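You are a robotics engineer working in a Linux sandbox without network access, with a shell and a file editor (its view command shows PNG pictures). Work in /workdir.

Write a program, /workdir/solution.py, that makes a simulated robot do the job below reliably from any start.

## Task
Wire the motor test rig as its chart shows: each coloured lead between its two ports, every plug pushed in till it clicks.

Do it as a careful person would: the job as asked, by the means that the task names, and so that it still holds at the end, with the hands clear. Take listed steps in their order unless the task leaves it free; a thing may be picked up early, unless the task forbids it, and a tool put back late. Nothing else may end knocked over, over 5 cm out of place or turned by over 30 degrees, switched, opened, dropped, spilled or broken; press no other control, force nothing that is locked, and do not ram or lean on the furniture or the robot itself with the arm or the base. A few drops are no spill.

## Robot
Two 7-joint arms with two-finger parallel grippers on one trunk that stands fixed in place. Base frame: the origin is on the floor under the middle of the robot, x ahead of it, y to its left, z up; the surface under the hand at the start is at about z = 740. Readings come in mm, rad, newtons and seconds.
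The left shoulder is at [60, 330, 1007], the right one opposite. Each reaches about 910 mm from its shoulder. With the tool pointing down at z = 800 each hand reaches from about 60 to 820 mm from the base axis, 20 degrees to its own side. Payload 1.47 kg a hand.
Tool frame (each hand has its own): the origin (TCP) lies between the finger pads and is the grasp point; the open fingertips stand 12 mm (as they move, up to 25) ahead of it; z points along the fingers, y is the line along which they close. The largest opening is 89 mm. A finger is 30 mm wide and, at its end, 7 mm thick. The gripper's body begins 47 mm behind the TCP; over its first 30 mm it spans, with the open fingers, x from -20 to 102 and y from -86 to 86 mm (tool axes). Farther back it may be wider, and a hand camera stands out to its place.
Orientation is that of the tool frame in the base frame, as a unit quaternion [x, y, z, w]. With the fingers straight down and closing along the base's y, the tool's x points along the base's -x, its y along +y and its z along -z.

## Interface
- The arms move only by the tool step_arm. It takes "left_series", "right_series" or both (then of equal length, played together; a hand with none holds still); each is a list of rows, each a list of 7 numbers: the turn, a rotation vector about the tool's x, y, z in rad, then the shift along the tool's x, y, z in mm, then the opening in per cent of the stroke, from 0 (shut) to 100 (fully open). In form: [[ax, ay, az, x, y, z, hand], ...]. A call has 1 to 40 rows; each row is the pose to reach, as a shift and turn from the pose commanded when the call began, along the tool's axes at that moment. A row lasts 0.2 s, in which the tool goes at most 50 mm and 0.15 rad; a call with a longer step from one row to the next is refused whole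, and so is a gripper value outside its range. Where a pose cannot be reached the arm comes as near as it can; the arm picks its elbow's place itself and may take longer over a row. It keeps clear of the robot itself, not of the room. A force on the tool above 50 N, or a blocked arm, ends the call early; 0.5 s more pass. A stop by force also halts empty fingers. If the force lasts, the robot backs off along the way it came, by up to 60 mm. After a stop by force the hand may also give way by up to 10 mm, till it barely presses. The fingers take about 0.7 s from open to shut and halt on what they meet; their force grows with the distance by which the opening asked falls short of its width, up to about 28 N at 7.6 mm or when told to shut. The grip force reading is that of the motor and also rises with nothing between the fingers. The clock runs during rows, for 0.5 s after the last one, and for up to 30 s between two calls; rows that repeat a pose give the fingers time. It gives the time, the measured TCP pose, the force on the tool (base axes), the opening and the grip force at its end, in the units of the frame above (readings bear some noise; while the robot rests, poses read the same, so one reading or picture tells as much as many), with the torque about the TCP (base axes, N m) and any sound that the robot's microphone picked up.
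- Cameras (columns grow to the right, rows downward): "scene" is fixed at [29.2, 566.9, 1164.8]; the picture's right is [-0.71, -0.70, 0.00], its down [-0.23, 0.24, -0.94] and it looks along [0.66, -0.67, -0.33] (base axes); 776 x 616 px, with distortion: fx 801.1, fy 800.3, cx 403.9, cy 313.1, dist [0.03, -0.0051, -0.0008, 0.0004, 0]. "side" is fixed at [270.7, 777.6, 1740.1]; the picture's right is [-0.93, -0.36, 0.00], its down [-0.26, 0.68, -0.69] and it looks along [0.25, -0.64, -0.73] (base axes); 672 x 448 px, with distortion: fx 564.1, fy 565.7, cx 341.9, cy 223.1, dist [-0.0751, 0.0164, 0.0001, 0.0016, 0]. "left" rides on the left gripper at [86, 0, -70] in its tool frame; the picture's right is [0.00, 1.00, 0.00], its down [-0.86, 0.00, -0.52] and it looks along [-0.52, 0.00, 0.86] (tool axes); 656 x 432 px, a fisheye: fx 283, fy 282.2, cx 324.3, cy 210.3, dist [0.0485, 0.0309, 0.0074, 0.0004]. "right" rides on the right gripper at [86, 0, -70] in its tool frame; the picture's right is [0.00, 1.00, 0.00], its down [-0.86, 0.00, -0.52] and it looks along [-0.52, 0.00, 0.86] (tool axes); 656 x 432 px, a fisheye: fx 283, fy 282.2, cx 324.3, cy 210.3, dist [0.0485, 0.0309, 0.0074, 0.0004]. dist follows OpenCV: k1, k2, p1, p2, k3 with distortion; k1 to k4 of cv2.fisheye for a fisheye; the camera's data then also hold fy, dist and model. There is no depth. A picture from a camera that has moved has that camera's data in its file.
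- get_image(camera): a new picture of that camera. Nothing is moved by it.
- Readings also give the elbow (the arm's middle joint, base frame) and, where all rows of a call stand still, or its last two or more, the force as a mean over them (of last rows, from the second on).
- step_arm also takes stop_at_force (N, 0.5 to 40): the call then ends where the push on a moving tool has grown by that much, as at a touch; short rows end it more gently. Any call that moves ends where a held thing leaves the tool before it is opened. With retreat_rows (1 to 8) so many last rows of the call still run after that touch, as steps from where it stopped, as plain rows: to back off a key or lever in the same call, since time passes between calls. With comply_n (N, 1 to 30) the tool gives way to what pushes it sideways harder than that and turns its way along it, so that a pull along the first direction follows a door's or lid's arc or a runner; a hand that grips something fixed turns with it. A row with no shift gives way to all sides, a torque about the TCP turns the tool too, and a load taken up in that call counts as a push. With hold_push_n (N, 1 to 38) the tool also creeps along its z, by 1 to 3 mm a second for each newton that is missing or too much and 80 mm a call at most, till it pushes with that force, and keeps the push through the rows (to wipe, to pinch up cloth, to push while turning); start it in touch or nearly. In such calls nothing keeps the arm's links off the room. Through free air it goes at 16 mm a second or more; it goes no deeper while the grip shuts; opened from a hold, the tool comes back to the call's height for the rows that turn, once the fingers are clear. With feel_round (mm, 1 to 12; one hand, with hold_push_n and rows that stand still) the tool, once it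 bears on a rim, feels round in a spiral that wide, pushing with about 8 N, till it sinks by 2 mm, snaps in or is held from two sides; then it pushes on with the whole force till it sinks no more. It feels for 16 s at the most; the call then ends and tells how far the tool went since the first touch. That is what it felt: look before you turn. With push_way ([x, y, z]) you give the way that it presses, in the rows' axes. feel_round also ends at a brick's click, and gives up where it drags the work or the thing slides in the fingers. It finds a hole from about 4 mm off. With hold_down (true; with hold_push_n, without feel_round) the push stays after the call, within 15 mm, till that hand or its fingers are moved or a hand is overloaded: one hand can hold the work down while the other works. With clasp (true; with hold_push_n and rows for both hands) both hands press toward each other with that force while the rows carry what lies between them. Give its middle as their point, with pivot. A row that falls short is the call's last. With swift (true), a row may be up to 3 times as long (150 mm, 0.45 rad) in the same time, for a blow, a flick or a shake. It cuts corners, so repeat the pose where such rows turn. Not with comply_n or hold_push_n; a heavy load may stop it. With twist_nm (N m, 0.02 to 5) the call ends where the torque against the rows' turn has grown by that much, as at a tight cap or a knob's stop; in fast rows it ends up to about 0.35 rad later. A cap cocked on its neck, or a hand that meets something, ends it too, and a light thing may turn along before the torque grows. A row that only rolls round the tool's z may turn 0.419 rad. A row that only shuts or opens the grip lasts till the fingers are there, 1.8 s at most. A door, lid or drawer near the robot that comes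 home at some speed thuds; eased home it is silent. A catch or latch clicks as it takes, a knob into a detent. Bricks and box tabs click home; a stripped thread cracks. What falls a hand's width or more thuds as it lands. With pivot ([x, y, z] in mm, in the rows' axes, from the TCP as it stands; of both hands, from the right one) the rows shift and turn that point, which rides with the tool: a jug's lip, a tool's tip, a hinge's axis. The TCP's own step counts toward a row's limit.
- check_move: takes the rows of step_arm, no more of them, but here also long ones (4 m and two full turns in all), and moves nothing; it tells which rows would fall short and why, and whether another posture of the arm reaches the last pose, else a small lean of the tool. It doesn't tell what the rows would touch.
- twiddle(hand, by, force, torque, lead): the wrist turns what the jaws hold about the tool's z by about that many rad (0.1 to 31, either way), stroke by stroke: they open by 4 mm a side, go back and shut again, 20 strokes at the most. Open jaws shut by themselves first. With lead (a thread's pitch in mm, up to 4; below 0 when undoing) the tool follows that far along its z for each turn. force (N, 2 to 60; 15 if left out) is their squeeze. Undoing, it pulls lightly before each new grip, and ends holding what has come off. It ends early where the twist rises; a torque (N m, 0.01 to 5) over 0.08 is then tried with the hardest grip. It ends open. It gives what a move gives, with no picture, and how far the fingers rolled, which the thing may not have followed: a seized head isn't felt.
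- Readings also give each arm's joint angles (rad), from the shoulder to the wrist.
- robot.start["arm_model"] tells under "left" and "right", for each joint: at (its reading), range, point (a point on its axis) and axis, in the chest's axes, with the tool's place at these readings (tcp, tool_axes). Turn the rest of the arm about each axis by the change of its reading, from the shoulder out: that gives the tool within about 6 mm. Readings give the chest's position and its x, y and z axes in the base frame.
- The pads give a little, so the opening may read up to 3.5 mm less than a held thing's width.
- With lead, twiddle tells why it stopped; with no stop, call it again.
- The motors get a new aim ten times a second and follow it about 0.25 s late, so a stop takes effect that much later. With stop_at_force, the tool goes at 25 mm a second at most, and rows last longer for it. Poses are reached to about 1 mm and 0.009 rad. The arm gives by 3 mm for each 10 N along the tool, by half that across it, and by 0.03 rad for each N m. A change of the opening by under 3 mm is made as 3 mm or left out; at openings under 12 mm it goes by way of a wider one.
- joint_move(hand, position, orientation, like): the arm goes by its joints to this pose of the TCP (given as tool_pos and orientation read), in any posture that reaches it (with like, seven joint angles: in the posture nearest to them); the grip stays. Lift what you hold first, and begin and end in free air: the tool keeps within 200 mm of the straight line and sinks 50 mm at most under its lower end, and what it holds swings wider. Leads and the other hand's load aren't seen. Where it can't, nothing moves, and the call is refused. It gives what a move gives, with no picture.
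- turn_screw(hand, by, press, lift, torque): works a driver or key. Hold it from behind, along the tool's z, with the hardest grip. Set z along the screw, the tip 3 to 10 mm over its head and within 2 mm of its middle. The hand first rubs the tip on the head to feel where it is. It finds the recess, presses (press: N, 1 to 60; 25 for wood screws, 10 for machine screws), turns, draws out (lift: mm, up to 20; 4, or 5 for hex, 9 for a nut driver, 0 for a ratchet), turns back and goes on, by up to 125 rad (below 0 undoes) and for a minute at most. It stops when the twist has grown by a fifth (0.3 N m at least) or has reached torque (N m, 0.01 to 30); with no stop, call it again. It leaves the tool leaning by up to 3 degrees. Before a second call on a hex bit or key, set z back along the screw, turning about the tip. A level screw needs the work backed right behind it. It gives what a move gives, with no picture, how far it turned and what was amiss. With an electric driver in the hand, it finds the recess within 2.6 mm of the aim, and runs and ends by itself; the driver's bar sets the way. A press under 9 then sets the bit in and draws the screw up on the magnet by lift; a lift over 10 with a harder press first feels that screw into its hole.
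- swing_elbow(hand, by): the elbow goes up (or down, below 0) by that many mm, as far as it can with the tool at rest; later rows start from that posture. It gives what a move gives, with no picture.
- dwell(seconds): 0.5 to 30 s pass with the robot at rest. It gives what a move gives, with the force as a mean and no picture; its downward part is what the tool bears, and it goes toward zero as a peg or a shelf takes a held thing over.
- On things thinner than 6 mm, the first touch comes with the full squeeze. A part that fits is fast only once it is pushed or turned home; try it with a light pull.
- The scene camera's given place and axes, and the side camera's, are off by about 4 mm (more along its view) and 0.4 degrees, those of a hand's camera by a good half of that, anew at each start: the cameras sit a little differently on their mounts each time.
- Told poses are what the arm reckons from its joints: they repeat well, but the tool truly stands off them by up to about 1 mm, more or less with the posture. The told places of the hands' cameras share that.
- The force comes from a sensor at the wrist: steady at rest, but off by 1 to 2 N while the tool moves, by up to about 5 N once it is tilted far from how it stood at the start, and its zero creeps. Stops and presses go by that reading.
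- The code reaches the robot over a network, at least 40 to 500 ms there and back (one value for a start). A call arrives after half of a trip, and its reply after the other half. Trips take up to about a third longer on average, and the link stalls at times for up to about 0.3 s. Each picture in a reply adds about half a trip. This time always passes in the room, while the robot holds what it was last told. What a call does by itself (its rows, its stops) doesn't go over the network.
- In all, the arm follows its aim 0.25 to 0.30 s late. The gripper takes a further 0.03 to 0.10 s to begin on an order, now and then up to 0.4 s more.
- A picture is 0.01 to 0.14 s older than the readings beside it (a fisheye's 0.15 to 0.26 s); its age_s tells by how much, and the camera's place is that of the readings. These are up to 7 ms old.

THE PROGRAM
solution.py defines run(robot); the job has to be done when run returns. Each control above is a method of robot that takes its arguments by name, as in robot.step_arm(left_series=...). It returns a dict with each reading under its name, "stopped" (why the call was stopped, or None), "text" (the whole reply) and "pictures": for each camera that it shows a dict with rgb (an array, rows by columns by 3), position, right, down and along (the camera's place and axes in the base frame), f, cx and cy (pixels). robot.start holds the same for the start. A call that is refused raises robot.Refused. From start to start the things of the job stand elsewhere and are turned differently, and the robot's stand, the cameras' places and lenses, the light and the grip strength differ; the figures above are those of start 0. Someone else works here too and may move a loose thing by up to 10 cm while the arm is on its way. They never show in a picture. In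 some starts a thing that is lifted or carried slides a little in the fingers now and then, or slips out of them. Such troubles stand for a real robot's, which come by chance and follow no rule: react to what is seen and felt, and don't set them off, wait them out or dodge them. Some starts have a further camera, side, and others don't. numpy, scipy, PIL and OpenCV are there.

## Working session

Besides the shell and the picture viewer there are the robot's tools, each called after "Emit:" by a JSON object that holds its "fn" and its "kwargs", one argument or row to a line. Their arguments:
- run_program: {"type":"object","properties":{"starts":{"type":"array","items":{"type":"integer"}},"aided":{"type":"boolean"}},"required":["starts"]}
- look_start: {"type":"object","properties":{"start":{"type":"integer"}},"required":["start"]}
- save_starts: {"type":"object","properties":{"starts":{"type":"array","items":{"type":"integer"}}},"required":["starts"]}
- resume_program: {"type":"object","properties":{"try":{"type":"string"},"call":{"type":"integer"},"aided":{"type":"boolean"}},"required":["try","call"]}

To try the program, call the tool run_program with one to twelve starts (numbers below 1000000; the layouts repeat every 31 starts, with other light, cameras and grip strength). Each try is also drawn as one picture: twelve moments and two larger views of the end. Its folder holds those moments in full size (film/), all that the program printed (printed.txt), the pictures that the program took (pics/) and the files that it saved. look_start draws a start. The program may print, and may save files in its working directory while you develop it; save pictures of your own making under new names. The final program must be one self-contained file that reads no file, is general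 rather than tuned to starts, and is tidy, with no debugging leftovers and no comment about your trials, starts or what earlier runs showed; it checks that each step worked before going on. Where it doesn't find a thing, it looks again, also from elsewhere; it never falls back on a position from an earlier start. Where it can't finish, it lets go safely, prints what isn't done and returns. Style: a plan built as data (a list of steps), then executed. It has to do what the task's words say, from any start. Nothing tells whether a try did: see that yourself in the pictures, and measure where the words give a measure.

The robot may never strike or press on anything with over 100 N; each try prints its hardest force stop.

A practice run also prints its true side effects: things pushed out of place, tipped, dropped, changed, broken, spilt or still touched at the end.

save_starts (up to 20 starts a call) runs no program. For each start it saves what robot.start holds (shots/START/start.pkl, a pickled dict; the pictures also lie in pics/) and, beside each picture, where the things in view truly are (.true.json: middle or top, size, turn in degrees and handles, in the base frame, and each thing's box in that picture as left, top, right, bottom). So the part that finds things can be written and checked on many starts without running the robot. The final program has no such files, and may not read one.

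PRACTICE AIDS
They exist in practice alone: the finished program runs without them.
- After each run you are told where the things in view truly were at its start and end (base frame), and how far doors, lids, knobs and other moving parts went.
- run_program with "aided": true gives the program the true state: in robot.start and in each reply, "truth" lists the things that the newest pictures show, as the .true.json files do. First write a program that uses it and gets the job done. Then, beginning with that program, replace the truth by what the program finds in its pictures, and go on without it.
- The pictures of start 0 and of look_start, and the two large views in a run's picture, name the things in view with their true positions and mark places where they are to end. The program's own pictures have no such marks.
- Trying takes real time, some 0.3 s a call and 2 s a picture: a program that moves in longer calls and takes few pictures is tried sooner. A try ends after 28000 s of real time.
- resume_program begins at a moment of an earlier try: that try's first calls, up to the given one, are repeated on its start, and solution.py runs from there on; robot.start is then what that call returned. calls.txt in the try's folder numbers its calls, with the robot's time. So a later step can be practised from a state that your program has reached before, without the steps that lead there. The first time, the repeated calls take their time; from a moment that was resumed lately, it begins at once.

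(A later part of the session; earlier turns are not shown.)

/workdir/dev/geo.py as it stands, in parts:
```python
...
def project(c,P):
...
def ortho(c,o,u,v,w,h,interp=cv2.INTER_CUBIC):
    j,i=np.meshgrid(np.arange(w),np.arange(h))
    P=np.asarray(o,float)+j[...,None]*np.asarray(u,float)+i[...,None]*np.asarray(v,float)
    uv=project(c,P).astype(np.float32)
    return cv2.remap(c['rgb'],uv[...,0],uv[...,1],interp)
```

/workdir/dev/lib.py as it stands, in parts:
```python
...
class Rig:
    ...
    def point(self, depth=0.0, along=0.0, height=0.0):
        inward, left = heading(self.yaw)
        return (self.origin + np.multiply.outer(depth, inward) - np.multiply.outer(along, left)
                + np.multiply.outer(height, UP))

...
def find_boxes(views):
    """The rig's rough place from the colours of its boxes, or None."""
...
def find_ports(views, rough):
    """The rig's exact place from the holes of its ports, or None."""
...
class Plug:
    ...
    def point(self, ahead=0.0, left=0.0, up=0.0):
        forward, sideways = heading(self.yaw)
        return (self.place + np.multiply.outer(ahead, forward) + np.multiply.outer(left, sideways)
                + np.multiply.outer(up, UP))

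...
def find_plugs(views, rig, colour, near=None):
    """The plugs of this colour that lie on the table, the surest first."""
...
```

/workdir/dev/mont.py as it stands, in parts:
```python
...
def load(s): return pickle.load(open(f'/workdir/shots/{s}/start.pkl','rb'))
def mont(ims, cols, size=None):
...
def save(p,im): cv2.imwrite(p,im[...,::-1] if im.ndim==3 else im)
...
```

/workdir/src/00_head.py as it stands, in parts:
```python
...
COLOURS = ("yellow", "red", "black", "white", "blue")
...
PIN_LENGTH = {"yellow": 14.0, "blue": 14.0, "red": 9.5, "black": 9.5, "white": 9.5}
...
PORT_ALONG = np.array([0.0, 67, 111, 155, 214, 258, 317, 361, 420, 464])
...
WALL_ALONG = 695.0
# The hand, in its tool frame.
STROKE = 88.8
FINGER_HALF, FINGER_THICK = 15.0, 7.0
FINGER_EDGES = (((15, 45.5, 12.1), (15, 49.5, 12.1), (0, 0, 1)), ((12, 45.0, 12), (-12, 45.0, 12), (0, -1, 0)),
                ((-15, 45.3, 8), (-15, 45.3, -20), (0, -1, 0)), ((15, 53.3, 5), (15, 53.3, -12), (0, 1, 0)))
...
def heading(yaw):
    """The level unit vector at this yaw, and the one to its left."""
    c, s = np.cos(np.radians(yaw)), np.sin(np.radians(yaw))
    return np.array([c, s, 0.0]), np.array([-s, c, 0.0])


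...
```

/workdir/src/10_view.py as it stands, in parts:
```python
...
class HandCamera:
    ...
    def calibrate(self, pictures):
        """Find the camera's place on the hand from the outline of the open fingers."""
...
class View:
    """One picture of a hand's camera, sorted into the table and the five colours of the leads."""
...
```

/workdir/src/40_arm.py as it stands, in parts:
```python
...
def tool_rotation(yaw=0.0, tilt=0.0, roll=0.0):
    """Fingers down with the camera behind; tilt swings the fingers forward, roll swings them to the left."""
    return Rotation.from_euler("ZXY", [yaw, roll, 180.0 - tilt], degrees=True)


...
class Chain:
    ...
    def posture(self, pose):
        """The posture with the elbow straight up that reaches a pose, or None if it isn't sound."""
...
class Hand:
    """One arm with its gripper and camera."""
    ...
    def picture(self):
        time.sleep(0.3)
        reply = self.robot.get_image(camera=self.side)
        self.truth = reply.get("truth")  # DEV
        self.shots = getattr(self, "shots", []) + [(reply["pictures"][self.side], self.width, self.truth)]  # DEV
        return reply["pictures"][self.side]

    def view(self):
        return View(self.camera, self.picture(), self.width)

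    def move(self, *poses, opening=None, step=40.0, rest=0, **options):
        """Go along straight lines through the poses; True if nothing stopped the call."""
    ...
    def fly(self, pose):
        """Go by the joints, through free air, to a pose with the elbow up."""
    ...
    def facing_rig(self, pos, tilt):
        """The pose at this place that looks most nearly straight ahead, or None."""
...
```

```bash
cd /workdir; cat src/40_arm.py dev/x1.py dev/build.py dev/mont.py dev/show.py dev/geo.py
```

```text
# ---------------------------------------------------------------- arms
def tool_rotation(yaw=0.0, tilt=0.0, roll=0.0):
    """Fingers down with the camera behind; tilt swings the fingers forward, roll swings them to the left."""
    return Rotation.from_euler("ZXY", [yaw, roll, 180.0 - tilt], degrees=True)


def between(start, end, step=40.0, turn=0.12):
    """Evenly spaced poses on the straight way to the end pose."""
    twist = (start[1].inv() * end[1]).as_rotvec()
    count = int(max(1, np.ceil(np.linalg.norm(end[0] - start[0]) / step), np.ceil(np.linalg.norm(twist) / turn)))
    return [(start[0] + (end[0] - start[0]) * k / count, start[1] * Rotation.from_rotvec(twist * k / count))
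            for k in range(1, count + 1)]


class Chain:
    """An arm's joints, to tell beforehand what posture a move leads to and whether that is sound."""

    def __init__(self, start, side):
        model = start["arm_model"][side]
        self.outward = 1.0 if side == "left" else -1.0
        chest = np.array(start["chest position"])
        self.at, self.limits = np.array(model["at"]), np.array(model["range"])
        self.points, self.axes = np.array(model["point"]) + chest, unit(np.array(model["axis"]))
        self.tcp, self.tool = np.array(model["tcp"]) + chest, np.array(model["tool_axes"]).T
        self.wall = -np.inf

    def frames(self, angles):
        turn, shift, points, axes = np.eye(3), np.zeros(3), [], []
        for point, axis, change in zip(self.points, self.axes, angles - self.at):
            points.append(turn @ point + shift)
            axes.append(turn @ axis)
            turn = turn @ cv2.Rodrigues(axis * change)[0]
            shift = points[-1] - turn @ point
        return turn @ self.tcp + shift, turn @ self.tool, np.array(points), np.array(axes)

    def approach(self, angles, pose, rounds, free=np.ones(7)):
        """The least change of the free joints that reaches a pose, or None."""
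        target = pose[1].as_matrix()
        for _ in range(rounds):
            tcp, tool, points, axes = self.frames(angles)
            error = np.r_[pose[0] - tcp, 200.0 * cv2.Rodrigues(target @ tool.T)[0].ravel()]
            if np.linalg.norm(error) < 0.3:
                return angles
            jacobian = np.r_[np.cross(axes, tcp - points).T, 200.0 * axes.T] * free
            change = jacobian.T @ np.linalg.solve(jacobian @ jacobian.T + 4.0 * np.eye(6), error)
            angles = angles + change * min(1.0, 0.4 / abs(change).max())
        return None

    def bearing(self, pos):
        return np.degrees(np.arctan2(*(pos - self.points[0])[1::-1]))

    def posture(self, pose):
        """The posture with the elbow straight up that reaches a pose, or None if it isn't sound."""
        bearing = self.bearing(pose[0])
        yaw = np.degrees(np.arctan2(*pose[1].apply([-1, 0, 0])[1::-1]))
        wrist = np.radians(wrap(180.0 + self.outward * (yaw - bearing)))
        seed = np.array([-self.outward * np.radians(bearing), 0.4, 0.0, 2.0, 0.0, 0.8, wrist])
        angles = self.approach(seed, pose, 25, np.array([1, 1, 0, 1, 1, 1, 1]))
        if angles is None:
            return None
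        angles[6] = np.radians(wrap(np.degrees(angles[6])))
        return angles if self.sound(angles) else None

    def follow(self, angles, poses):
        """The posture after a row of poses, or None if one on the way isn't sound."""
        for pose in poses:
            angles = self.approach(angles, pose, 8)
            if angles is None or not self.sound(angles, 0.0):
                return None
        return angles

    def sound(self, angles, spare=0.04):
        within = ((angles > self.limits[:, 0] + 0.01 + spare) & (angles < self.limits[:, 1] - 0.01 - spare)).all()
        return within and angles[3] > 0.7 + 2 * spare and angles[5] > 0.15 and self.wall_gap(angles) > 12.0 + 200 * spare

    def wall_gap(self, angles):
        """How far the elbow's housing, the wrist and the hand stay from the wall on the right."""
        tcp, _, points, axes = self.frames(angles)
        return min(points[3, 1] - 75.0 * abs(axes[3, 1]) - 52.0, points[5, 1] - 115.0, tcp[1] - 110.0) - self.wall


class Trouble(Exception):
    """A step that did not work out."""


class Hand:
    """One arm with its gripper and camera."""

    def __init__(self, robot, side):
        self.robot, self.side = robot, side
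        self.chain = Chain(robot.start, side)
        self._read(robot.start)
        self.aim = (self.pos, self.rot)
        self.opening = self.width
        self.camera = HandCamera(robot.start["pictures"][side], self.pos, self.rot)

    def _read(self, reply):
        self.pos = np.array(reply[self.side + "_tool_pos"], float)
        self.rot = Rotation.from_quat(reply[self.side + "_orientation"])
        self.angles = np.array(reply[self.side + "_joint angles"], float)
        self.width = reply[self.side + "_grip_width"]
        self.force = np.array(reply[self.side + "_contact_force"], float)
        self.stopped = reply["stopped"] or ""
        self.heard = str(reply.get("heard", ""))
        odd = {k: v for k, v in reply.items() if k not in self.robot.start and "allow" not in k and "stopped" not in k and "mean" not in k}  # DEV
        print("    t%.0f %s %s y%.0f w%.1f F%s q%s gap%.0f %s %s" % (reply["t"], self.side[0], self.pos, wrap(self.rot.as_euler("ZYX", degrees=True)[0] + 180), self.width, self.force, self.angles[[2, 6]], min(self.chain.wall_gap(self.angles), 999), self.stopped[:80], odd or ""))  # DEV

    def picture(self):
        time.sleep(0.3)
        reply = self.robot.get_image(camera=self.side)
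        self.truth = reply.get("truth")  # DEV
        self.shots = getattr(self, "shots", []) + [(reply["pictures"][self.side], self.width, self.truth)]  # DEV
        return reply["pictures"][self.side]

    def view(self):
        return View(self.camera, self.picture(), self.width)

    def move(self, *poses, opening=None, step=40.0, rest=0, **options):
        """Go along straight lines through the poses; True if nothing stopped the call."""
        self.opening = self.opening if opening is None else opening
        path = [self.aim]
        for pose in poses or [self.aim]:
            path += between(path[-1], pose, step)
        path = path[1:] + path[-1:] * rest
        for first in range(0, len(path), 40):
            back = self.aim[1].inv()
            rows = [[*(back * rot).as_rotvec().tolist(), *back.apply(pos - self.aim[0]).tolist(),
                     float(min(100.0, 100.0 * self.opening / STROKE))] for pos, rot in path[first:first + 40]]
            self._read(self.robot.step_arm(**{self.side + "_series": rows}, **options))
            self.aim = path[first:first + 40][-1]
            if self.stopped or "hold_push_n" in options or np.linalg.norm(self.aim[0] - self.pos) > 6.0:
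                self.aim = (self.pos, self.rot)
            if self.stopped:
                return False
        return True

    def fly(self, pose):
        """Go by the joints, through free air, to a pose with the elbow up."""
        angles = self.chain.posture(pose)
        if angles is None:
            raise Trouble("the %s hand has no sound posture at %s" % (self.side, pose[0].round()))
        self._read(self.robot.joint_move(hand=self.side, position=pose[0].tolist(),
                                         orientation=pose[1].as_quat().tolist(), like=angles.tolist()))
        self.aim = pose
        if self.stopped or np.linalg.norm(pose[0] - self.pos) > 6.0:
            self.aim = (self.pos, self.rot)
            raise Trouble("the %s hand was stopped on its way" % self.side)

    def facing_rig(self, pos, tilt):
        """The pose at this place that looks most nearly straight ahead, or None."""
        for turn in (0, 8, 16, 24, 32):
            pose = (pos, tool_rotation(self.chain.outward * turn, tilt))
            if self.chain.posture(pose) is not None:
                return pose
        return None


import pickle
def dump(hands):
    pickle.dump({h.side:(h.camera.axes,h.camera.told,h.camera.place,h.shots) for h in hands},open('shots.pkl','wb'))
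def run(robot):
    np.set_printoptions(precision=2,suppress=True,linewidth=170)
    L,R=hands=Hand(robot,'left'),Hand(robot,'right')
    for h in hands: h.camera.calibrate([robot.start['pictures'][h.side]]); print(h.camera.place)
    rough=find_boxes([View(h.camera,robot.start['pictures'][h.side],h.width) for h in hands]); print(rough)
    R.chain.wall=rough.point(along=WALL_ALONG)[1]
    parkR=R.facing_rig(np.array([500,R.chain.wall+195,950]),0); parkL=L.facing_rig(np.array([500,330,950.]),0)
    R.fly(parkR)
    for h,al,park in ((L,(50,180),parkL),(R,(284,414),parkR)):
        pics=[]
        for a in al:
            h.fly(h.facing_rig(rough.point(-85,a,95),28)); pics.append(h.picture())
        for a in al[::-1]:
            h.fly(h.facing_rig(rough.point(-130,a,150),-5)); pics.append(h.picture())
        h.camera.calibrate(pics); print(h.camera.place)
        V=[View(h.camera,p,h.width) for p in pics]
        find_ports(V[:2],rough)
        h.V=V
        h.fly(park)
    for c in COLOURS: print([str(p) for p in find_plugs(L.V[2:]+R.V[2:],rough,c)])
    dump(hands)
import glob,sys
txt=''.join(open(f).read() for f in sorted(glob.glob('/workdir/src/*.py')))
open('/workdir/dev/lib.py','w').write(txt)
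if len(sys.argv)>1:
    if sys.argv[1]=='final':
        txt=''.join(l for l in txt.splitlines(True) if not l.rstrip().endswith('# DEV'))
    elif sys.argv[1]!='dev': txt+=open(sys.argv[1]).read()
    open('/workdir/solution.py','w').write(txt)
import pickle, numpy as np, cv2, sys
def load(s): return pickle.load(open(f'/workdir/shots/{s}/start.pkl','rb'))
def mont(ims, cols, size=None):
    if size: ims=[cv2.resize(i,size,interpolation=cv2.INTER_AREA) for i in ims]
    h=max(i.shape[0] for i in ims); w=max(i.shape[1] for i in ims)
    rows=(len(ims)+cols-1)//cols
    out=np.zeros((rows*h,cols*w,3),np.uint8)
    for k,i in enumerate(ims):
        if i.ndim==2: i=np.dstack([i]*3)
        out[k//cols*h:k//cols*h+i.shape[0],k%cols*w:k%cols*w+i.shape[1]]=i
    return out
def save(p,im): cv2.imwrite(p,im[...,::-1] if im.ndim==3 else im)
if __name__=='__main__':
    for cam in ['scene','left','right']:
      for b in range(0,34,6):
        ims=[]
        for s in range(b,min(b+6,34)):
            im=load(s)['pictures'][cam]['rgb'].copy()
            cv2.putText(im,str(s),(5,30),0,1,(255,255,0),2)
            ims.append(im)
        save(f'/workdir/view/m_{cam}_{b}.png',mont(ims,3))
    for s in range(34):
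        d=load(s)
        print(s,d['left_tool_pos'],d['right_tool_pos'],d['chest position'],list(d['pictures']),[ (p['rgb'].shape[:2],p['f']) for p in d['pictures'].values()], d['pictures']['scene']['position'])
import json,glob,os
def pic(path):
    path=path.replace('.png','').replace('.json','')
    c=json.load(open(path+'.json')); c['rgb']=cv2.imread(path+'.png')[...,::-1].copy(); return c
import sys; sys.path.insert(0,'/workdir/dev')
from mont import *
run=glob.glob(f'/workdir/runs/{sys.argv[1]}*')[0]
cols=int(sys.argv[2]); ims=[]
for n in sys.argv[3:]:
    for f in sorted(glob.glob(f'{run}/pics/{n}*.png')):
        im=pic(f)['rgb']
        if 'left' in f or 'right' in f: im=im[::-1,::-1].copy()
        cv2.putText(im,os.path.basename(f)[:-4],(5,20),0,0.6,(255,255,0),1); ims.append(im)
save('/workdir/view/s.png',mont(ims,cols))
import numpy as np, cv2
def project(c,P):
    P=np.asarray(P,float); sh=P.shape[:-1]
    R=np.array([c['right'],c['down'],c['along']],float)
    Q=(P.reshape(-1,3)-np.asarray(c['position']))@R.T
    d=c['dist']
    if c['model']=='fisheye':
        r=np.hypot(Q[:,0],Q[:,1]); th=np.arctan2(r,Q[:,2]); t2=th*th
        td=th*(1+t2*(d[0]+t2*(d[1]+t2*(d[2]+t2*d[3]))))
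        s=td/np.maximum(r,1e-9); x=Q[:,0]*s; y=Q[:,1]*s
    else:
        a=Q[:,0]/Q[:,2]; b=Q[:,1]/Q[:,2]; r2=a*a+b*b
        k=1+r2*(d[0]+r2*(d[1]+r2*d[4]))
        x=a*k+2*d[2]*a*b+d[3]*(r2+2*a*a); y=b*k+d[2]*(r2+2*b*b)+2*d[3]*a*b
    return np.stack([c['f']*x+c['cx'],c['fy']*y+c['cy']],-1).reshape(sh+(2,))
def rays(c,uv):
    uv=np.asarray(uv,float); sh=uv.shape[:-1]; uv=uv.reshape(-1,2)
    x=(uv[:,0]-c['cx'])/c['f']; y=(uv[:,1]-c['cy'])/c['fy']; d=c['dist']
    if c['model']=='fisheye':
        td=np.hypot(x,y); th=td.copy()
        for _ in range(12):
            t2=th*th
            f=th*(1+t2*(d[0]+t2*(d[1]+t2*(d[2]+t2*d[3]))))-td
            g=1+t2*(3*d[0]+t2*(5*d[1]+t2*(7*d[2]+t2*9*d[3])))
            th-=f/g
        s=np.sin(th)/np.maximum(td,1e-9); Q=np.stack([x*s,y*s,np.cos(th)],-1)
    else:
        p=cv2.undistortPoints(np.stack([x,y],-1)[:,None],np.eye(3),np.array(d,float))[:,0]
        Q=np.c_[p,np.ones(len(p))]; Q/=np.linalg.norm(Q,axis=1)[:,None]
    R=np.array([c['right'],c['down'],c['along']],float)
    return (Q@R).reshape(sh+(3,))
def onplane(c,uv,p0,n):
    r=rays(c,uv); o=np.asarray(c['position'],float)
    t=((np.asarray(p0)-o)@n)/(r@n)
    return o+r*t[...,None]
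def ortho(c,o,u,v,w,h,interp=cv2.INTER_CUBIC):
    j,i=np.meshgrid(np.arange(w),np.arange(h))
    P=np.asarray(o,float)+j[...,None]*np.asarray(u,float)+i[...,None]*np.asarray(v,float)
    uv=project(c,P).astype(np.float32)
    return cv2.remap(c['rgb'],uv[...,0],uv[...,1],interp)
```

View /workdir/start0/pics/000_side.png

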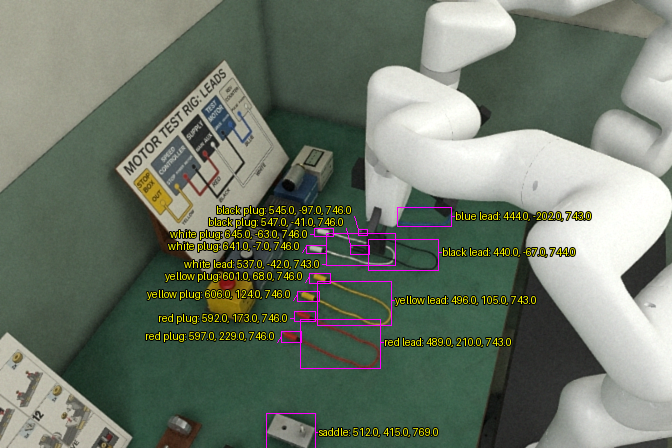

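```bash
cd /workdir; ls runs/006_start0 runs/006_start0/pics runs/005_start0/pics; python dev/show.py 006_start0 2 0; python -c "
import cv2; print(cv2.imread('/workdir/view/s.png').shape)"; nproc; free -g
```

```text
runs/005_start0/pics:
000_left.json
000_left.png
000_right.json
000_right.png
000_scene.json
000_scene.png
000_side.json
000_side.png

runs/006_start0:
calls.txt
film
film.png
pics
printed.txt
shots.pkl
solution.py

runs/006_start0/pics:
000_left.json
000_left.png
000_right.json
000_right.png
000_scene.json
000_scene.png
000_side.json
000_side.png
004_left.json
004_left.png
006_left.json
006_left.png
009_left.json
009_left.png
011_left.json
011_left.png
015_right.json
015_right.png
018_right.json
018_right.png
020_right.json
020_right.png
023_right.json
023_right.png
(3696, 1552, 3)
2
               total        used        free      shared  buff/cache   available
Mem:               3           0           3           0           0           3
Swap:              0           0           0
```

```bash
cd /workdir; python dev/show.py 006_start0 2 004 006 009 011 015 018 020 023
```

```text
(no output)
```

View /workdir/view/s.png

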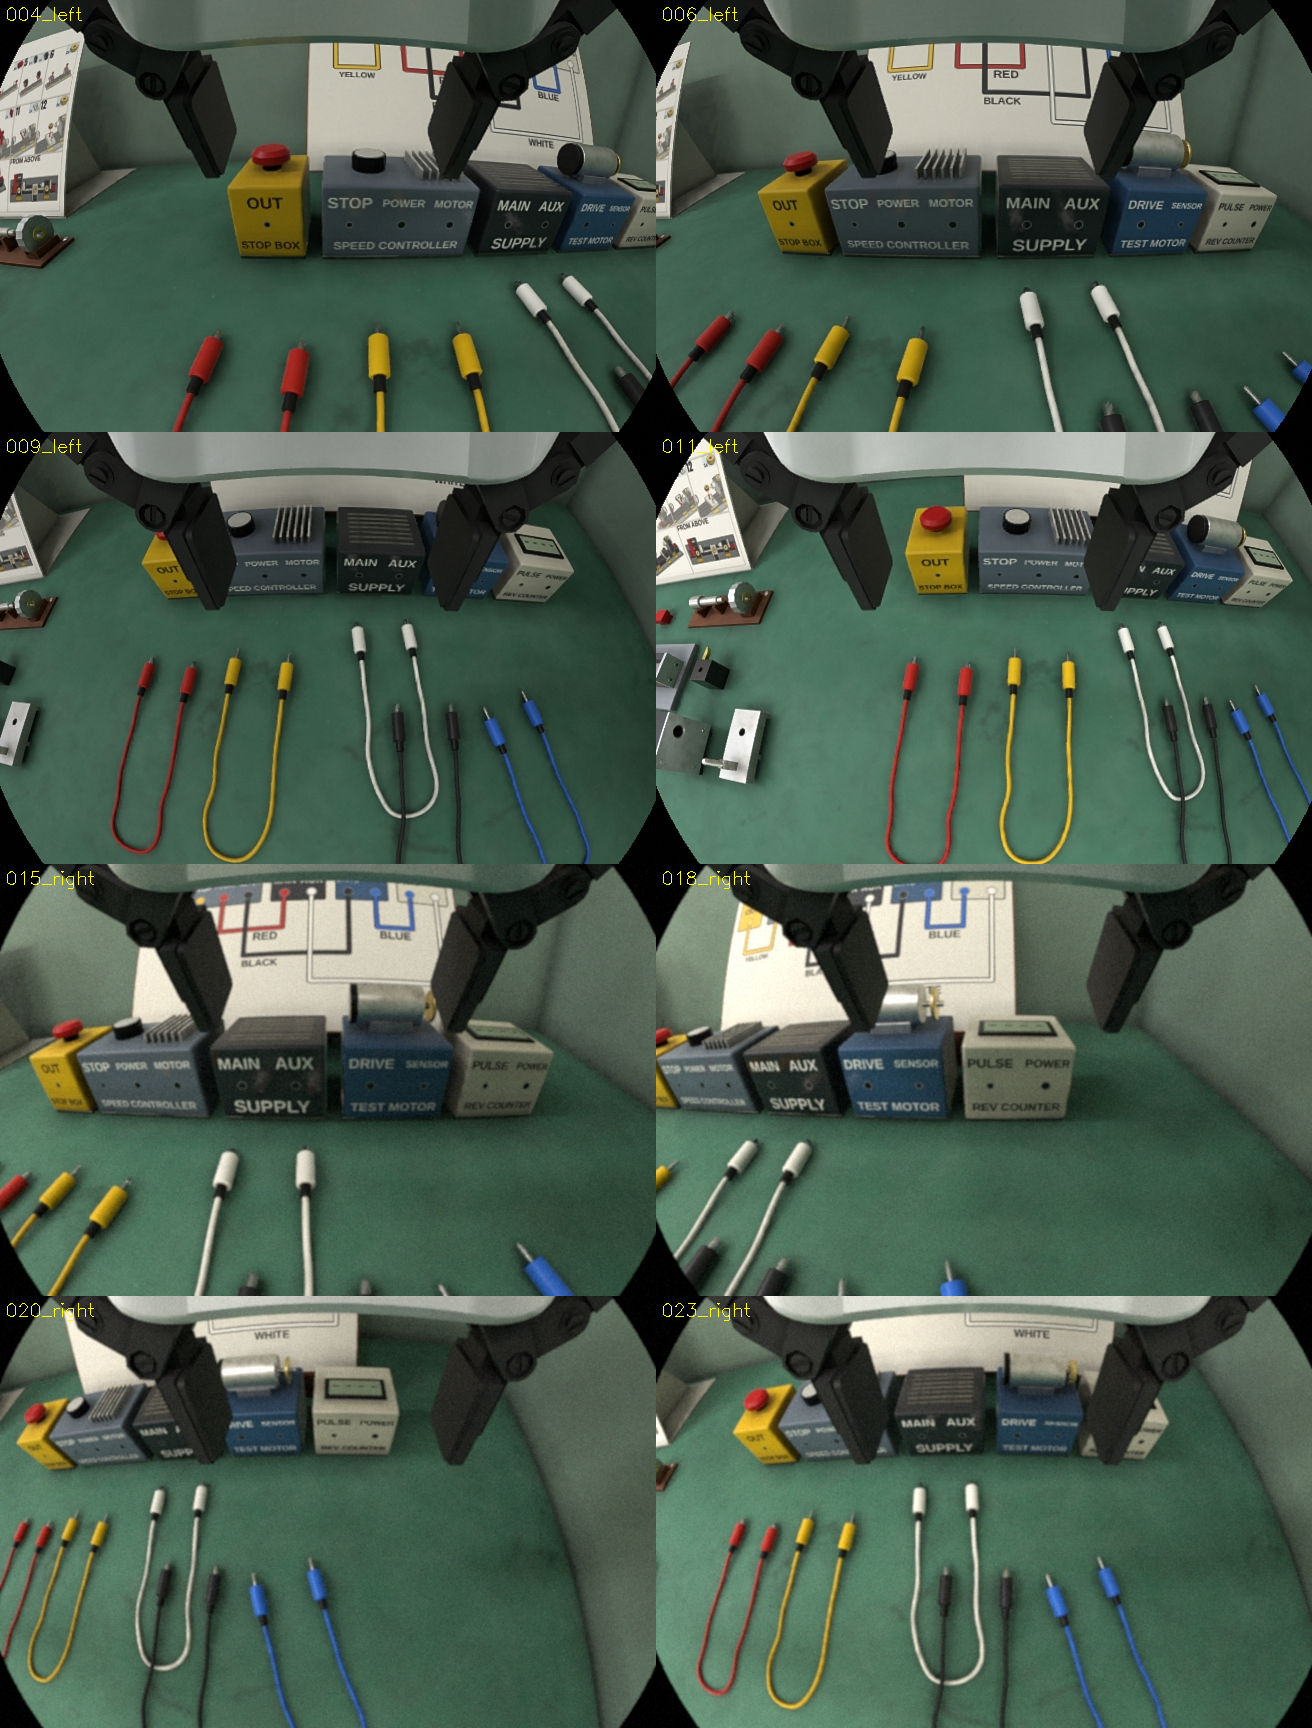

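```bash
cd /workdir; ls runs/006_start0/film | head -30; python - <<'E'
import sys; sys.path.insert(0,'dev')
from mont import *
from geo import *
ims=[]
for s in (0,3):
    d=load(s); c=d['pictures']['scene']
    p=np.array(d['left_tool_pos'])
    # ortho on plane y = tool y
    im=ortho(c,p+[-160,0,220],[0.5,0,0],[0,0,-0.5],500,540)
    for z in range(0,220,20): cv2.line(im,(0,440-2*z),(8,440-2*z),(255,0,0),1)
    for x in range(-160,90,20): cv2.line(im,(320+2*x,530),(320+2*x,540),(255,0,0),1)
    cv2.circle(im,(320,440),3,(255,0,0),-1)
    uv=project(c,p+[-86,0,70]); cv2.circle(im,(320-172,440-140),3,(255,255,0),-1)
    ims.append(im)
save('view/s.png',mont(ims,2))
E
```

```text
00_0s.png
01_5s.png
02_5s.png
03_10s.png
04_10s.png
05_17s.png
06_17s.png
07_22s.png
08_22s.png
09_28s.png
10_28s.png
11_31s.png
```

View /workdir/view/s.png

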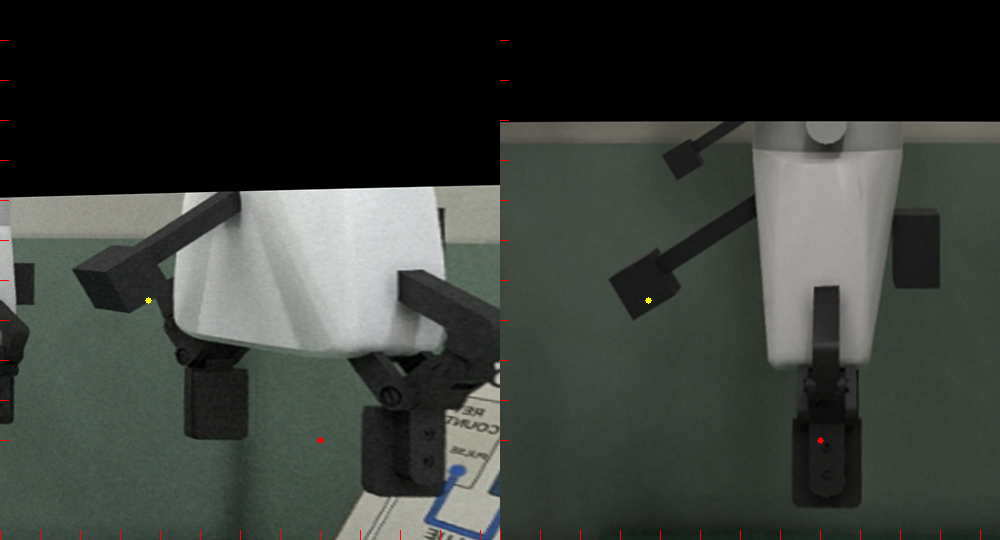

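```bash
cd /workdir; python - <<'E'
import re
s=open('src/40_arm.py').read()
s=s.replace('''def between(start''','''def grip_rotation(yaw, lean=LEAN):
    """The working attitude: the camera leads in the direction of yaw, and the fingers lean that way."""
    return tool_rotation(yaw + 180.0, -lean)


def between(start''')
s=s.replace('''            if self.chain.posture(pose) is not None:
                return pose
        return None
''','''            angles = self.chain.posture(pose)
            if angles is not None and angles[6] < 0:
                return pose
        return None
''')
open('src/40_arm.py','w').write(s)
s=open('src/00_head.py').read()
s=s.replace('''STROKE = 88.8
''','''STROKE = 88.8
LEAN = 10.0
''')
open('src/00_head.py','w').write(s)
E
cat > dev/x2.py <<'E'
import pickle
def dump(hands):
    pickle.dump({h.side:(h.camera.axes,h.camera.told,h.camera.place,h.shots) for h in hands},open('shots.pkl','wb'))
def tr(h,colour,near):
    ps=[t for t in (h.truth or []) if colour+' plug' in str(t.get('name',t))]
    return ps
def run(robot):
    np.set_printoptions(precision=2,suppress=True,linewidth=170)
    L,R=hands=Hand(robot,'left'),Hand(robot,'right')
    try: work(robot,L,R,hands)
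    finally: dump(hands)
def work(robot,L,R,hands):
    for h in hands: h.camera.calibrate([robot.start['pictures'][h.side]])
    rough=find_boxes([View(h.camera,robot.start['pictures'][h.side],h.width) for h in hands]); print(rough)
    R.chain.wall=rough.point(along=WALL_ALONG)[1]
    R.park=(np.array([500,R.chain.wall+195,950]),grip_rotation(0)); L.park=(np.array([500,330,950.]),grip_rotation(0))
    R.fly(R.facing_rig(R.park[0],0))
    for h,al in ((L,(50,180)),(R,(284,414))):
        pics=[]
        for a in al:
            h.fly(h.facing_rig(rough.point(-85,a,95),28)); pics.append(h.picture())
        h.fly(h.facing_rig(rough.point(-85,232-h.chain.outward*50,170),48)); pics.append(h.picture())
        for a in al[::-1]:
            h.fly((rough.point(-165,a,150),grip_rotation(0,20))); pics.append(h.picture())
        h.camera.calibrate(pics); print(h.camera.place)
        V=[View(h.camera,p,h.width) for p in pics]
        h.rig=find_ports(V[:2],rough); h.rig.origin[2]=778
        h.V=V
        h.fly(h.park)
    plugs={c:sorted(find_plugs(L.V[3:]+R.V[3:],rough,c)[:2],key=lambda p:-p.place[1]) for c in COLOURS}
    for c in COLOURS: print([str(p) for p in plugs[c]])
    for h,c,k,port,mode in ((R,'blue',1,8,0),(R,'blue',0,7,1),(R,'white',1,9,2),(L,'white',0,5,0),(L,'yellow',0,0,1),(L,'yellow',1,1,2)):
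        print('==',c,port,mode)
        o=R if h is L else L
        if np.linalg.norm(o.pos-o.park[0])>10: o.fly(o.park)
        p=plugs[c][k]
        rot=grip_rotation(0)
        h.fly((np.r_[p.place[:2]-rot.apply(h.camera.place)[:2],835],rot))
        h.move(opening=60)
        v=h.view()
        f=find_plugs([v],rough,c,p.place)
        print([str(q) for q in f], tr(h,c,p))
        if not f: continue
        p=min(f,key=lambda q:np.linalg.norm(q.place-p.place))
        rot=grip_rotation(p.yaw)
        g=p.point(-7.5); g[2]=767.5
        h.move((g+[0,0,55],rot),opening=22)
        h.move((g+[0,0,16],rot),rest=1)
        h.move((g+[0,0,4],rot),step=4,stop_at_force=3) and h.move((g+[0,0,-1.5],rot),step=1,stop_at_force=3)
        h.move(opening=0,rest=2)
        h.view(); print(tr(h,c,p))
        z=h.pos[2]
        rot0=grip_rotation(h.rig.yaw)
        tip=7.5+14+PIN_LENGTH[c]
        pre=h.rig.point(-tip-6,PORT_ALONG[port],0); pre[2]=z+32
        h.move((h.aim[0]+[0,0,15],rot),step=8)
        h.move((np.r_[h.aim[0][:2],850],rot),(np.r_[pre[0]-10,pre[1],850],rot0),(pre,rot0),step=20,rest=2)
        h.view(); print(pre,tr(h,c,p))
        fw=heading(h.rig.yaw)[0]
        way=rot0.inv().apply(fw).tolist()
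        pivot=rot0.inv().apply(fw*tip+[0,0,746-z]).tolist()
        if mode==0:
            h.move(rest=15,hold_push_n=30,feel_round=4,push_way=way,pivot=pivot)
        elif mode==1:
            h.move(rest=15,hold_push_n=30,feel_round=4,push_way=way)
        else:
            h.move((pre+fw*(6+PIN_LENGTH[c]+8),rot0),step=1.5,stop_at_force=33)
        print(h.rot.as_euler('ZXY',degrees=True))
        h.view(); print(tr(h,c,p))
        h.move(opening=24,rest=1)
        h.move((h.aim[0]+[-3,0,55],h.aim[1]),step=15)
        h.move((h.rig.point(-88,PORT_ALONG[port],80),rot0),opening=60)
        h.view(); print(tr(h,c,p))
E
python dev/build.py dev/x2.py; python - <<'E'
import json
print(json.load(open('/workdir/shots/0/pics/000_left.true.json')) if True else '')
E
```

```text
{'time_s': 0.0, 'things': [{'name': 'yellow lead', 'centre': [496.0, 105.0, 743.0], 'corners': [[426.0, 97.0, 742.0], [577.0, 70.0, 746.0], [582.0, 126.0, 746.0], [433.0, 133.0, 742.0]], 'top_z': 746.0, 'box': [269, 107, 317, 209]}, {'name': 'yellow plug', 'centre': [606.0, 124.0, 746.0], 'size': [12.0, 12.0, 52.0], 'yaw': -95.0, 'tilt': 90, 'foot_top_z': [740.0, 752.0], 'box': [303, 208, 312, 234]}, {'name': 'yellow plug', 'centre': [601.0, 68.0, 746.0], 'size': [12.0, 12.0, 52.0], 'yaw': -95.0, 'tilt': 90, 'foot_top_z': [740.0, 752.0], 'box': [269, 205, 277, 232]}, {'name': 'red lead', 'centre': [489.0, 210.0, 743.0], 'corners': [[419.0, 197.0, 742.0], [571.0, 175.0, 746.0], [576.0, 231.0, 746.0], [428.0, 237.0, 742.0]], 'top_z': 746.0, 'box': [338, 102, 391, 205]}, {'name': 'red plug', 'centre': [597.0, 229.0, 746.0], 'size': [12.0, 12.0, 48.0], 'yaw': -95.0, 'tilt': 90, 'foot_top_z': [740.0, 752.0], 'box': [367, 204, 377, 229]}, {'name': 'red plug', 'centre': [592.0, 173.0, 746.0], 'size': [12.0, 12.0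, 48.0], 'yaw': -95.0, 'tilt': 90, 'foot_top_z': [740.0, 752.0], 'box': [333, 201, 342, 227]}, {'name': 'black lead', 'centre': [440.0, -67.0, 744.0], 'corners': [[375.0, -47.0, 743.0], [375.0, -87.0, 742.0], [524.0, -96.0, 746.0], [525.0, -41.0, 747.0]], 'top_z': 747.0, 'box': [148, 71, 210, 180]}, {'name': 'black plug', 'centre': [547.0, -41.0, 746.0], 'size': [12.0, 12.0, 48.0], 'yaw': -90.0, 'tilt': 89, 'foot_top_z': [740.0, 753.0], 'box': [199, 177, 210, 203]}, {'name': 'black plug', 'centre': [545.0, -97.0, 746.0], 'size': [12.0, 12.0, 48.0], 'yaw': -91.0, 'tilt': 90, 'foot_top_z': [740.0, 752.0], 'box': [169, 177, 181, 202]}, {'name': 'blue lead', 'centre': [444.0, -202.0, 743.0], 'corners': [[378.0, -200.0, 742.0], [393.0, -244.0, 742.0], [532.0, -203.0, 746.0], [516.0, -150.0, 746.0]], 'top_z': 746.0, 'box': [74, 84, 152, 186]}, {'name': 'blue plug', 'centre': [539.0, -143.0, 746.0], 'size': [12.0, 12.0, 52.0], 'yaw': -73.0, 'tilt': 90, 'foot_top_z': [740.0, 752.0], 'box': [141, 173, 159, 200]}, {'name': 'blue plug', 'centre': [555.0, -196.0, 746.0], 'size': [12.0, 12.0, 52.0], 'yaw': -73.0, 'tilt': 90, 'foot_top_z': [740.0, 752.0], 'box': [119, 182, 137, 208]}, {'name': 'white lead', 'centre': [537.0, -42.0, 743.0], 'corners': [[470.0, -29.0, 742.0], [475.0, -69.0, 742.0], [623.0, -64.0, 746.0], [619.0, -8.0, 746.0]], 'top_z': 746.0, 'box': [177, 137, 233, 229]}, {'name': 'white plug', 'centre': [641.0, -7.0, 746.0], 'size': [12.0, 12.0, 48.0], 'yaw': -86.0, 'tilt': 90, 'foot_top_z': [740.0, 752.0], 'box': [229, 226, 240, 248]}, {'name': 'white plug', 'centre': [645.0, -63.0, 746.0], 'size': [12.0, 12.0, 48.0], 'yaw': -86.0, 'tilt': 90, 'foot_top_z': [740.0, 752.0], 'box': [200, 227, 210, 250]}, {'name': 'saddle', 'centre': [512.0, 415.0, 769.0], 'size': [40.0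, 77.0, 58.0], 'yaw': -90.0, 'tilt': 0, 'foot_top_z': [740.0, 798.0], 'box': [468, 149, 509, 197]}]}
```

```bash
cd /workdir; python - <<'E'
s=open('dev/x2.py').read()
s=s.replace('''    ps=[t for t in (h.truth or []) if colour+' plug' in str(t.get('name',t))]
    return ps''','''    T=h.truth or []
    if isinstance(T,dict): T=T.get('things',[])
    return [(t['centre'],t['yaw']+90,t['tilt'],t['foot_top_z']) for t in T if t['name']==colour+' plug']''')
open('dev/x2.py','w').write(s)
E
python dev/build.py dev/x2.py; grep -n "grip_rotation\|^LEAN" solution.py | head -5; python -c "import ast;ast.parse(open('/workdir/solution.py').read())"
```

```text
38:LEAN = 10.0
435:def grip_rotation(yaw, lean=LEAN):
608:    R.park=(np.array([500,R.chain.wall+195,950]),grip_rotation(0)); L.park=(np.array([500,330,950.]),grip_rotation(0))
616:            h.fly((rough.point(-165,a,150),grip_rotation(0,20))); pics.append(h.picture())
629:        rot=grip_rotation(0)
```

Emit:
{"fn": "run_program", "kwargs": {
  "starts": [0],
  "aided": true
}}

```text
start 0: the program ran to its end; ended at 246 s after 132 calls; force stops 0; side effects: none; picture: runs/007_start0/film.png
truly, at the start (base frame, mm): yellow lead middle [496.0, 105.0, 743.0]; yellow plug middle [606.0, 124.0, 746.0], turned -95.0 degrees; yellow plug middle [601.0, 68.0, 746.0], turned -95.0 degrees; red lead middle [489.0, 210.0, 743.0]; red plug middle [597.0, 229.0, 746.0], turned -95.0 degrees; red plug middle [592.0, 173.0, 746.0], turned -95.0 degrees; black lead middle [440.0, -67.0, 744.0]; black plug middle [547.0, -41.0, 746.0], turned -90.0 degrees; black plug middle [545.0, -97.0, 746.0], turned -91.0 degrees; blue lead middle [444.0, -202.0, 743.0]; blue plug middle [539.0, -143.0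, 746.0], turned -73.0 degrees; blue plug middle [555.0, -196.0, 746.0], turned -73.0 degrees; white lead middle [537.0, -42.0, 743.0]; white plug middle [641.0, -7.0, 746.0], turned -86.0 degrees; white plug middle [645.0, -63.0, 746.0], turned -86.0 degrees; saddle middle [512.0, 415.0, 769.0], turned -90.0 degrees
truly, at the end (base frame, mm): yellow lead middle [586.0, 174.0, 762.0]; yellow plug middle [693.0, 205.0, 778.0], turned -90.0 degrees; yellow plug middle [693.0, 138.0, 778.0], turned -90.0 degrees; red lead middle [489.0, 210.0, 743.0]; red plug middle [597.0, 229.0, 746.0], turned -95.0 degrees; red plug middle [592.0, 173.0, 746.0], turned -95.0 degrees; black lead middle [480.0, -84.0, 747.0]; black plug middle [591.0, -109.0, 750.0], turned -113.0 degrees; black plug middle [568.0, -118.0, 746.0], turned -93.0 degrees; blue lead middle [587.0, -187.0, 759.0]; blue plug middle [693.0, -155.0, 778.0], turned -90.0 degrees; blue plug middle [693.0, -212.0, 778.0], turned -90.0 degrees; white lead middle [596.0, -149.0, 763.0]; white plug middle [691.0, -52.0, 778.0], turned -90.0 degrees; white plug middle [687.0, -255.0, 777.0], turned -91.0 degrees; saddle middle [512.0, 415.0, 769.0], turned -90.0 degrees
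-180 w12.3 F[-3.1  0.   2.2] q[-0.01  0.2 ] gap999 stopped in row 16 (left hand): it sank and bears again, or is held from two side {'the left tool went since the first touch': [15.5, -0.4, 0.6], 'heard': 'snap'}
[-179.89   -0.69 -180.  ]
[([693.0, 205.0, 778.0], 0.0, 90, [771.0, 785.0]), ([606.0, 67.0, 746.0], -42.0, 90, [740.0, 753.0])]
    t208 l [690.5 205.3 799.3] y-180 w24.1 F[-3.   0.3  1.3] q[-0.01  0.2 ] gap999  
    t210 l [687.8 205.3 854.6] y-180 w24.1 F[ 0.1 -0.1 -0.2] q[-0.01  0.2 ] gap999  
    t212 l [617.9 206.  858.2] y-180 w60.1 F[ 0.2 -0.2 -0.1] q[-0.03  0.27] gap999  
[([693.0, 205.0, 778.0], 0.0, 90, [771.0, 785.0]), ([606.0, 67.0, 746.0], -42.0, 90, [740.0, 753.0])]
== yellow 1 2
    t215 l [525.2  67.5 834.9] y-180 w60.1 F[ 0.3 -0.2 -0.2] q[0.02 0.68] gap999  
    t216 l [525.6  67.9 835. ] y-180 w60.1 F[ 0.3 -0.3 -0.4] q[0.02 0.67] gap999  
['yellow plug at (603, 68, 746), yaw -42 m0.76'] [([693.0, 205.0, 778.0], 0.0, 90, [771.0, 785.0]), ([606.0, 67.0, 746.0], -42.0, 90, [740.0, 753.0])]
    t219 l [597.9  72.6 822.4] y139 w22.0 F[ 0.1 -0.2 -0.2] q[ 0.21 -0.24] gap999  
    t221 l [597.1  72.8 782.8] y139 w22.0 F[-0.1 -0.1 -0.3] q[ 0.2  -0.23] gap999  
    t222 l [597.1  72.3 771.1] y139 w22.0 F[ 0.3 -0.2 -0.1] q[ 0.19 -0.23] gap999  
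    t224 l [597.9  72.5 767.7] y139 w22.0 F[-0.2 -0.3  0. ] q[ 0.19 -0.23] gap999 stopped in row 6 (left hand): the force on the tool changed by as much as was as 
    t226 l [597.9  72.6 767.7] y139 w12.0 F[-0.1 -0.3 -0.3] q[ 0.19 -0.23] gap999  
[([693.0, 205.0, 778.0], 0.0, 90, [771.0, 785.0]), ([604.0, 66.0, 746.0], -41.0, 91, [739.0, 754.0])]
    t229 l [597.2  72.6 783.3] y138 w12.0 F[ 0.1 -0.3 -0.6] q[ 0.2  -0.23] gap999  
    t233 l [663.7 139.  800. ] y180 w12.0 F[ 0.1 -0.4 -0.4] q[-0.    0.39] gap999  
[663.62 139.15 799.7 ] [([693.0, 205.0, 778.0], 0.0, 90, [771.0, 785.0]), ([673.0, 139.0, 779.0], 0.0, 91, [771.0, 787.0])]
    t238 l [684.3 138.8 799.2] y180 w12.0 F[-18.1   1.6   4.4] q[0.   0.37] gap999  {'heard': 'snap'}
[ 179.79   -0.25 -170.71]
[([693.0, 205.0, 778.0], 0.0, 90, [771.0, 785.0]), ([693.0, 138.0, 778.0], 0.0, 90, [771.0, 785.0])]
    t242 l [684.3 138.8 799.3] y180 w24.1 F[ 0.1 -0.3 -0.2] q[0.   0.37] gap999  
    t244 l [687.7 139.1 855. ] y-180 w24.1 F[ 0.4 -0.3 -0.3] q[0.01 0.36] gap999  
    t245 l [616.8 139.6 857.3] y180 w60.1 F[ 0.6 -0.3 -0.2] q[0.   0.42] gap999  
[([693.0, 205.0, 778.0], 0.0, 90, [771.0, 785.0]), ([693.0, 138.0, 778.0], 0.0, 90, [771.0, 785.0])]
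```

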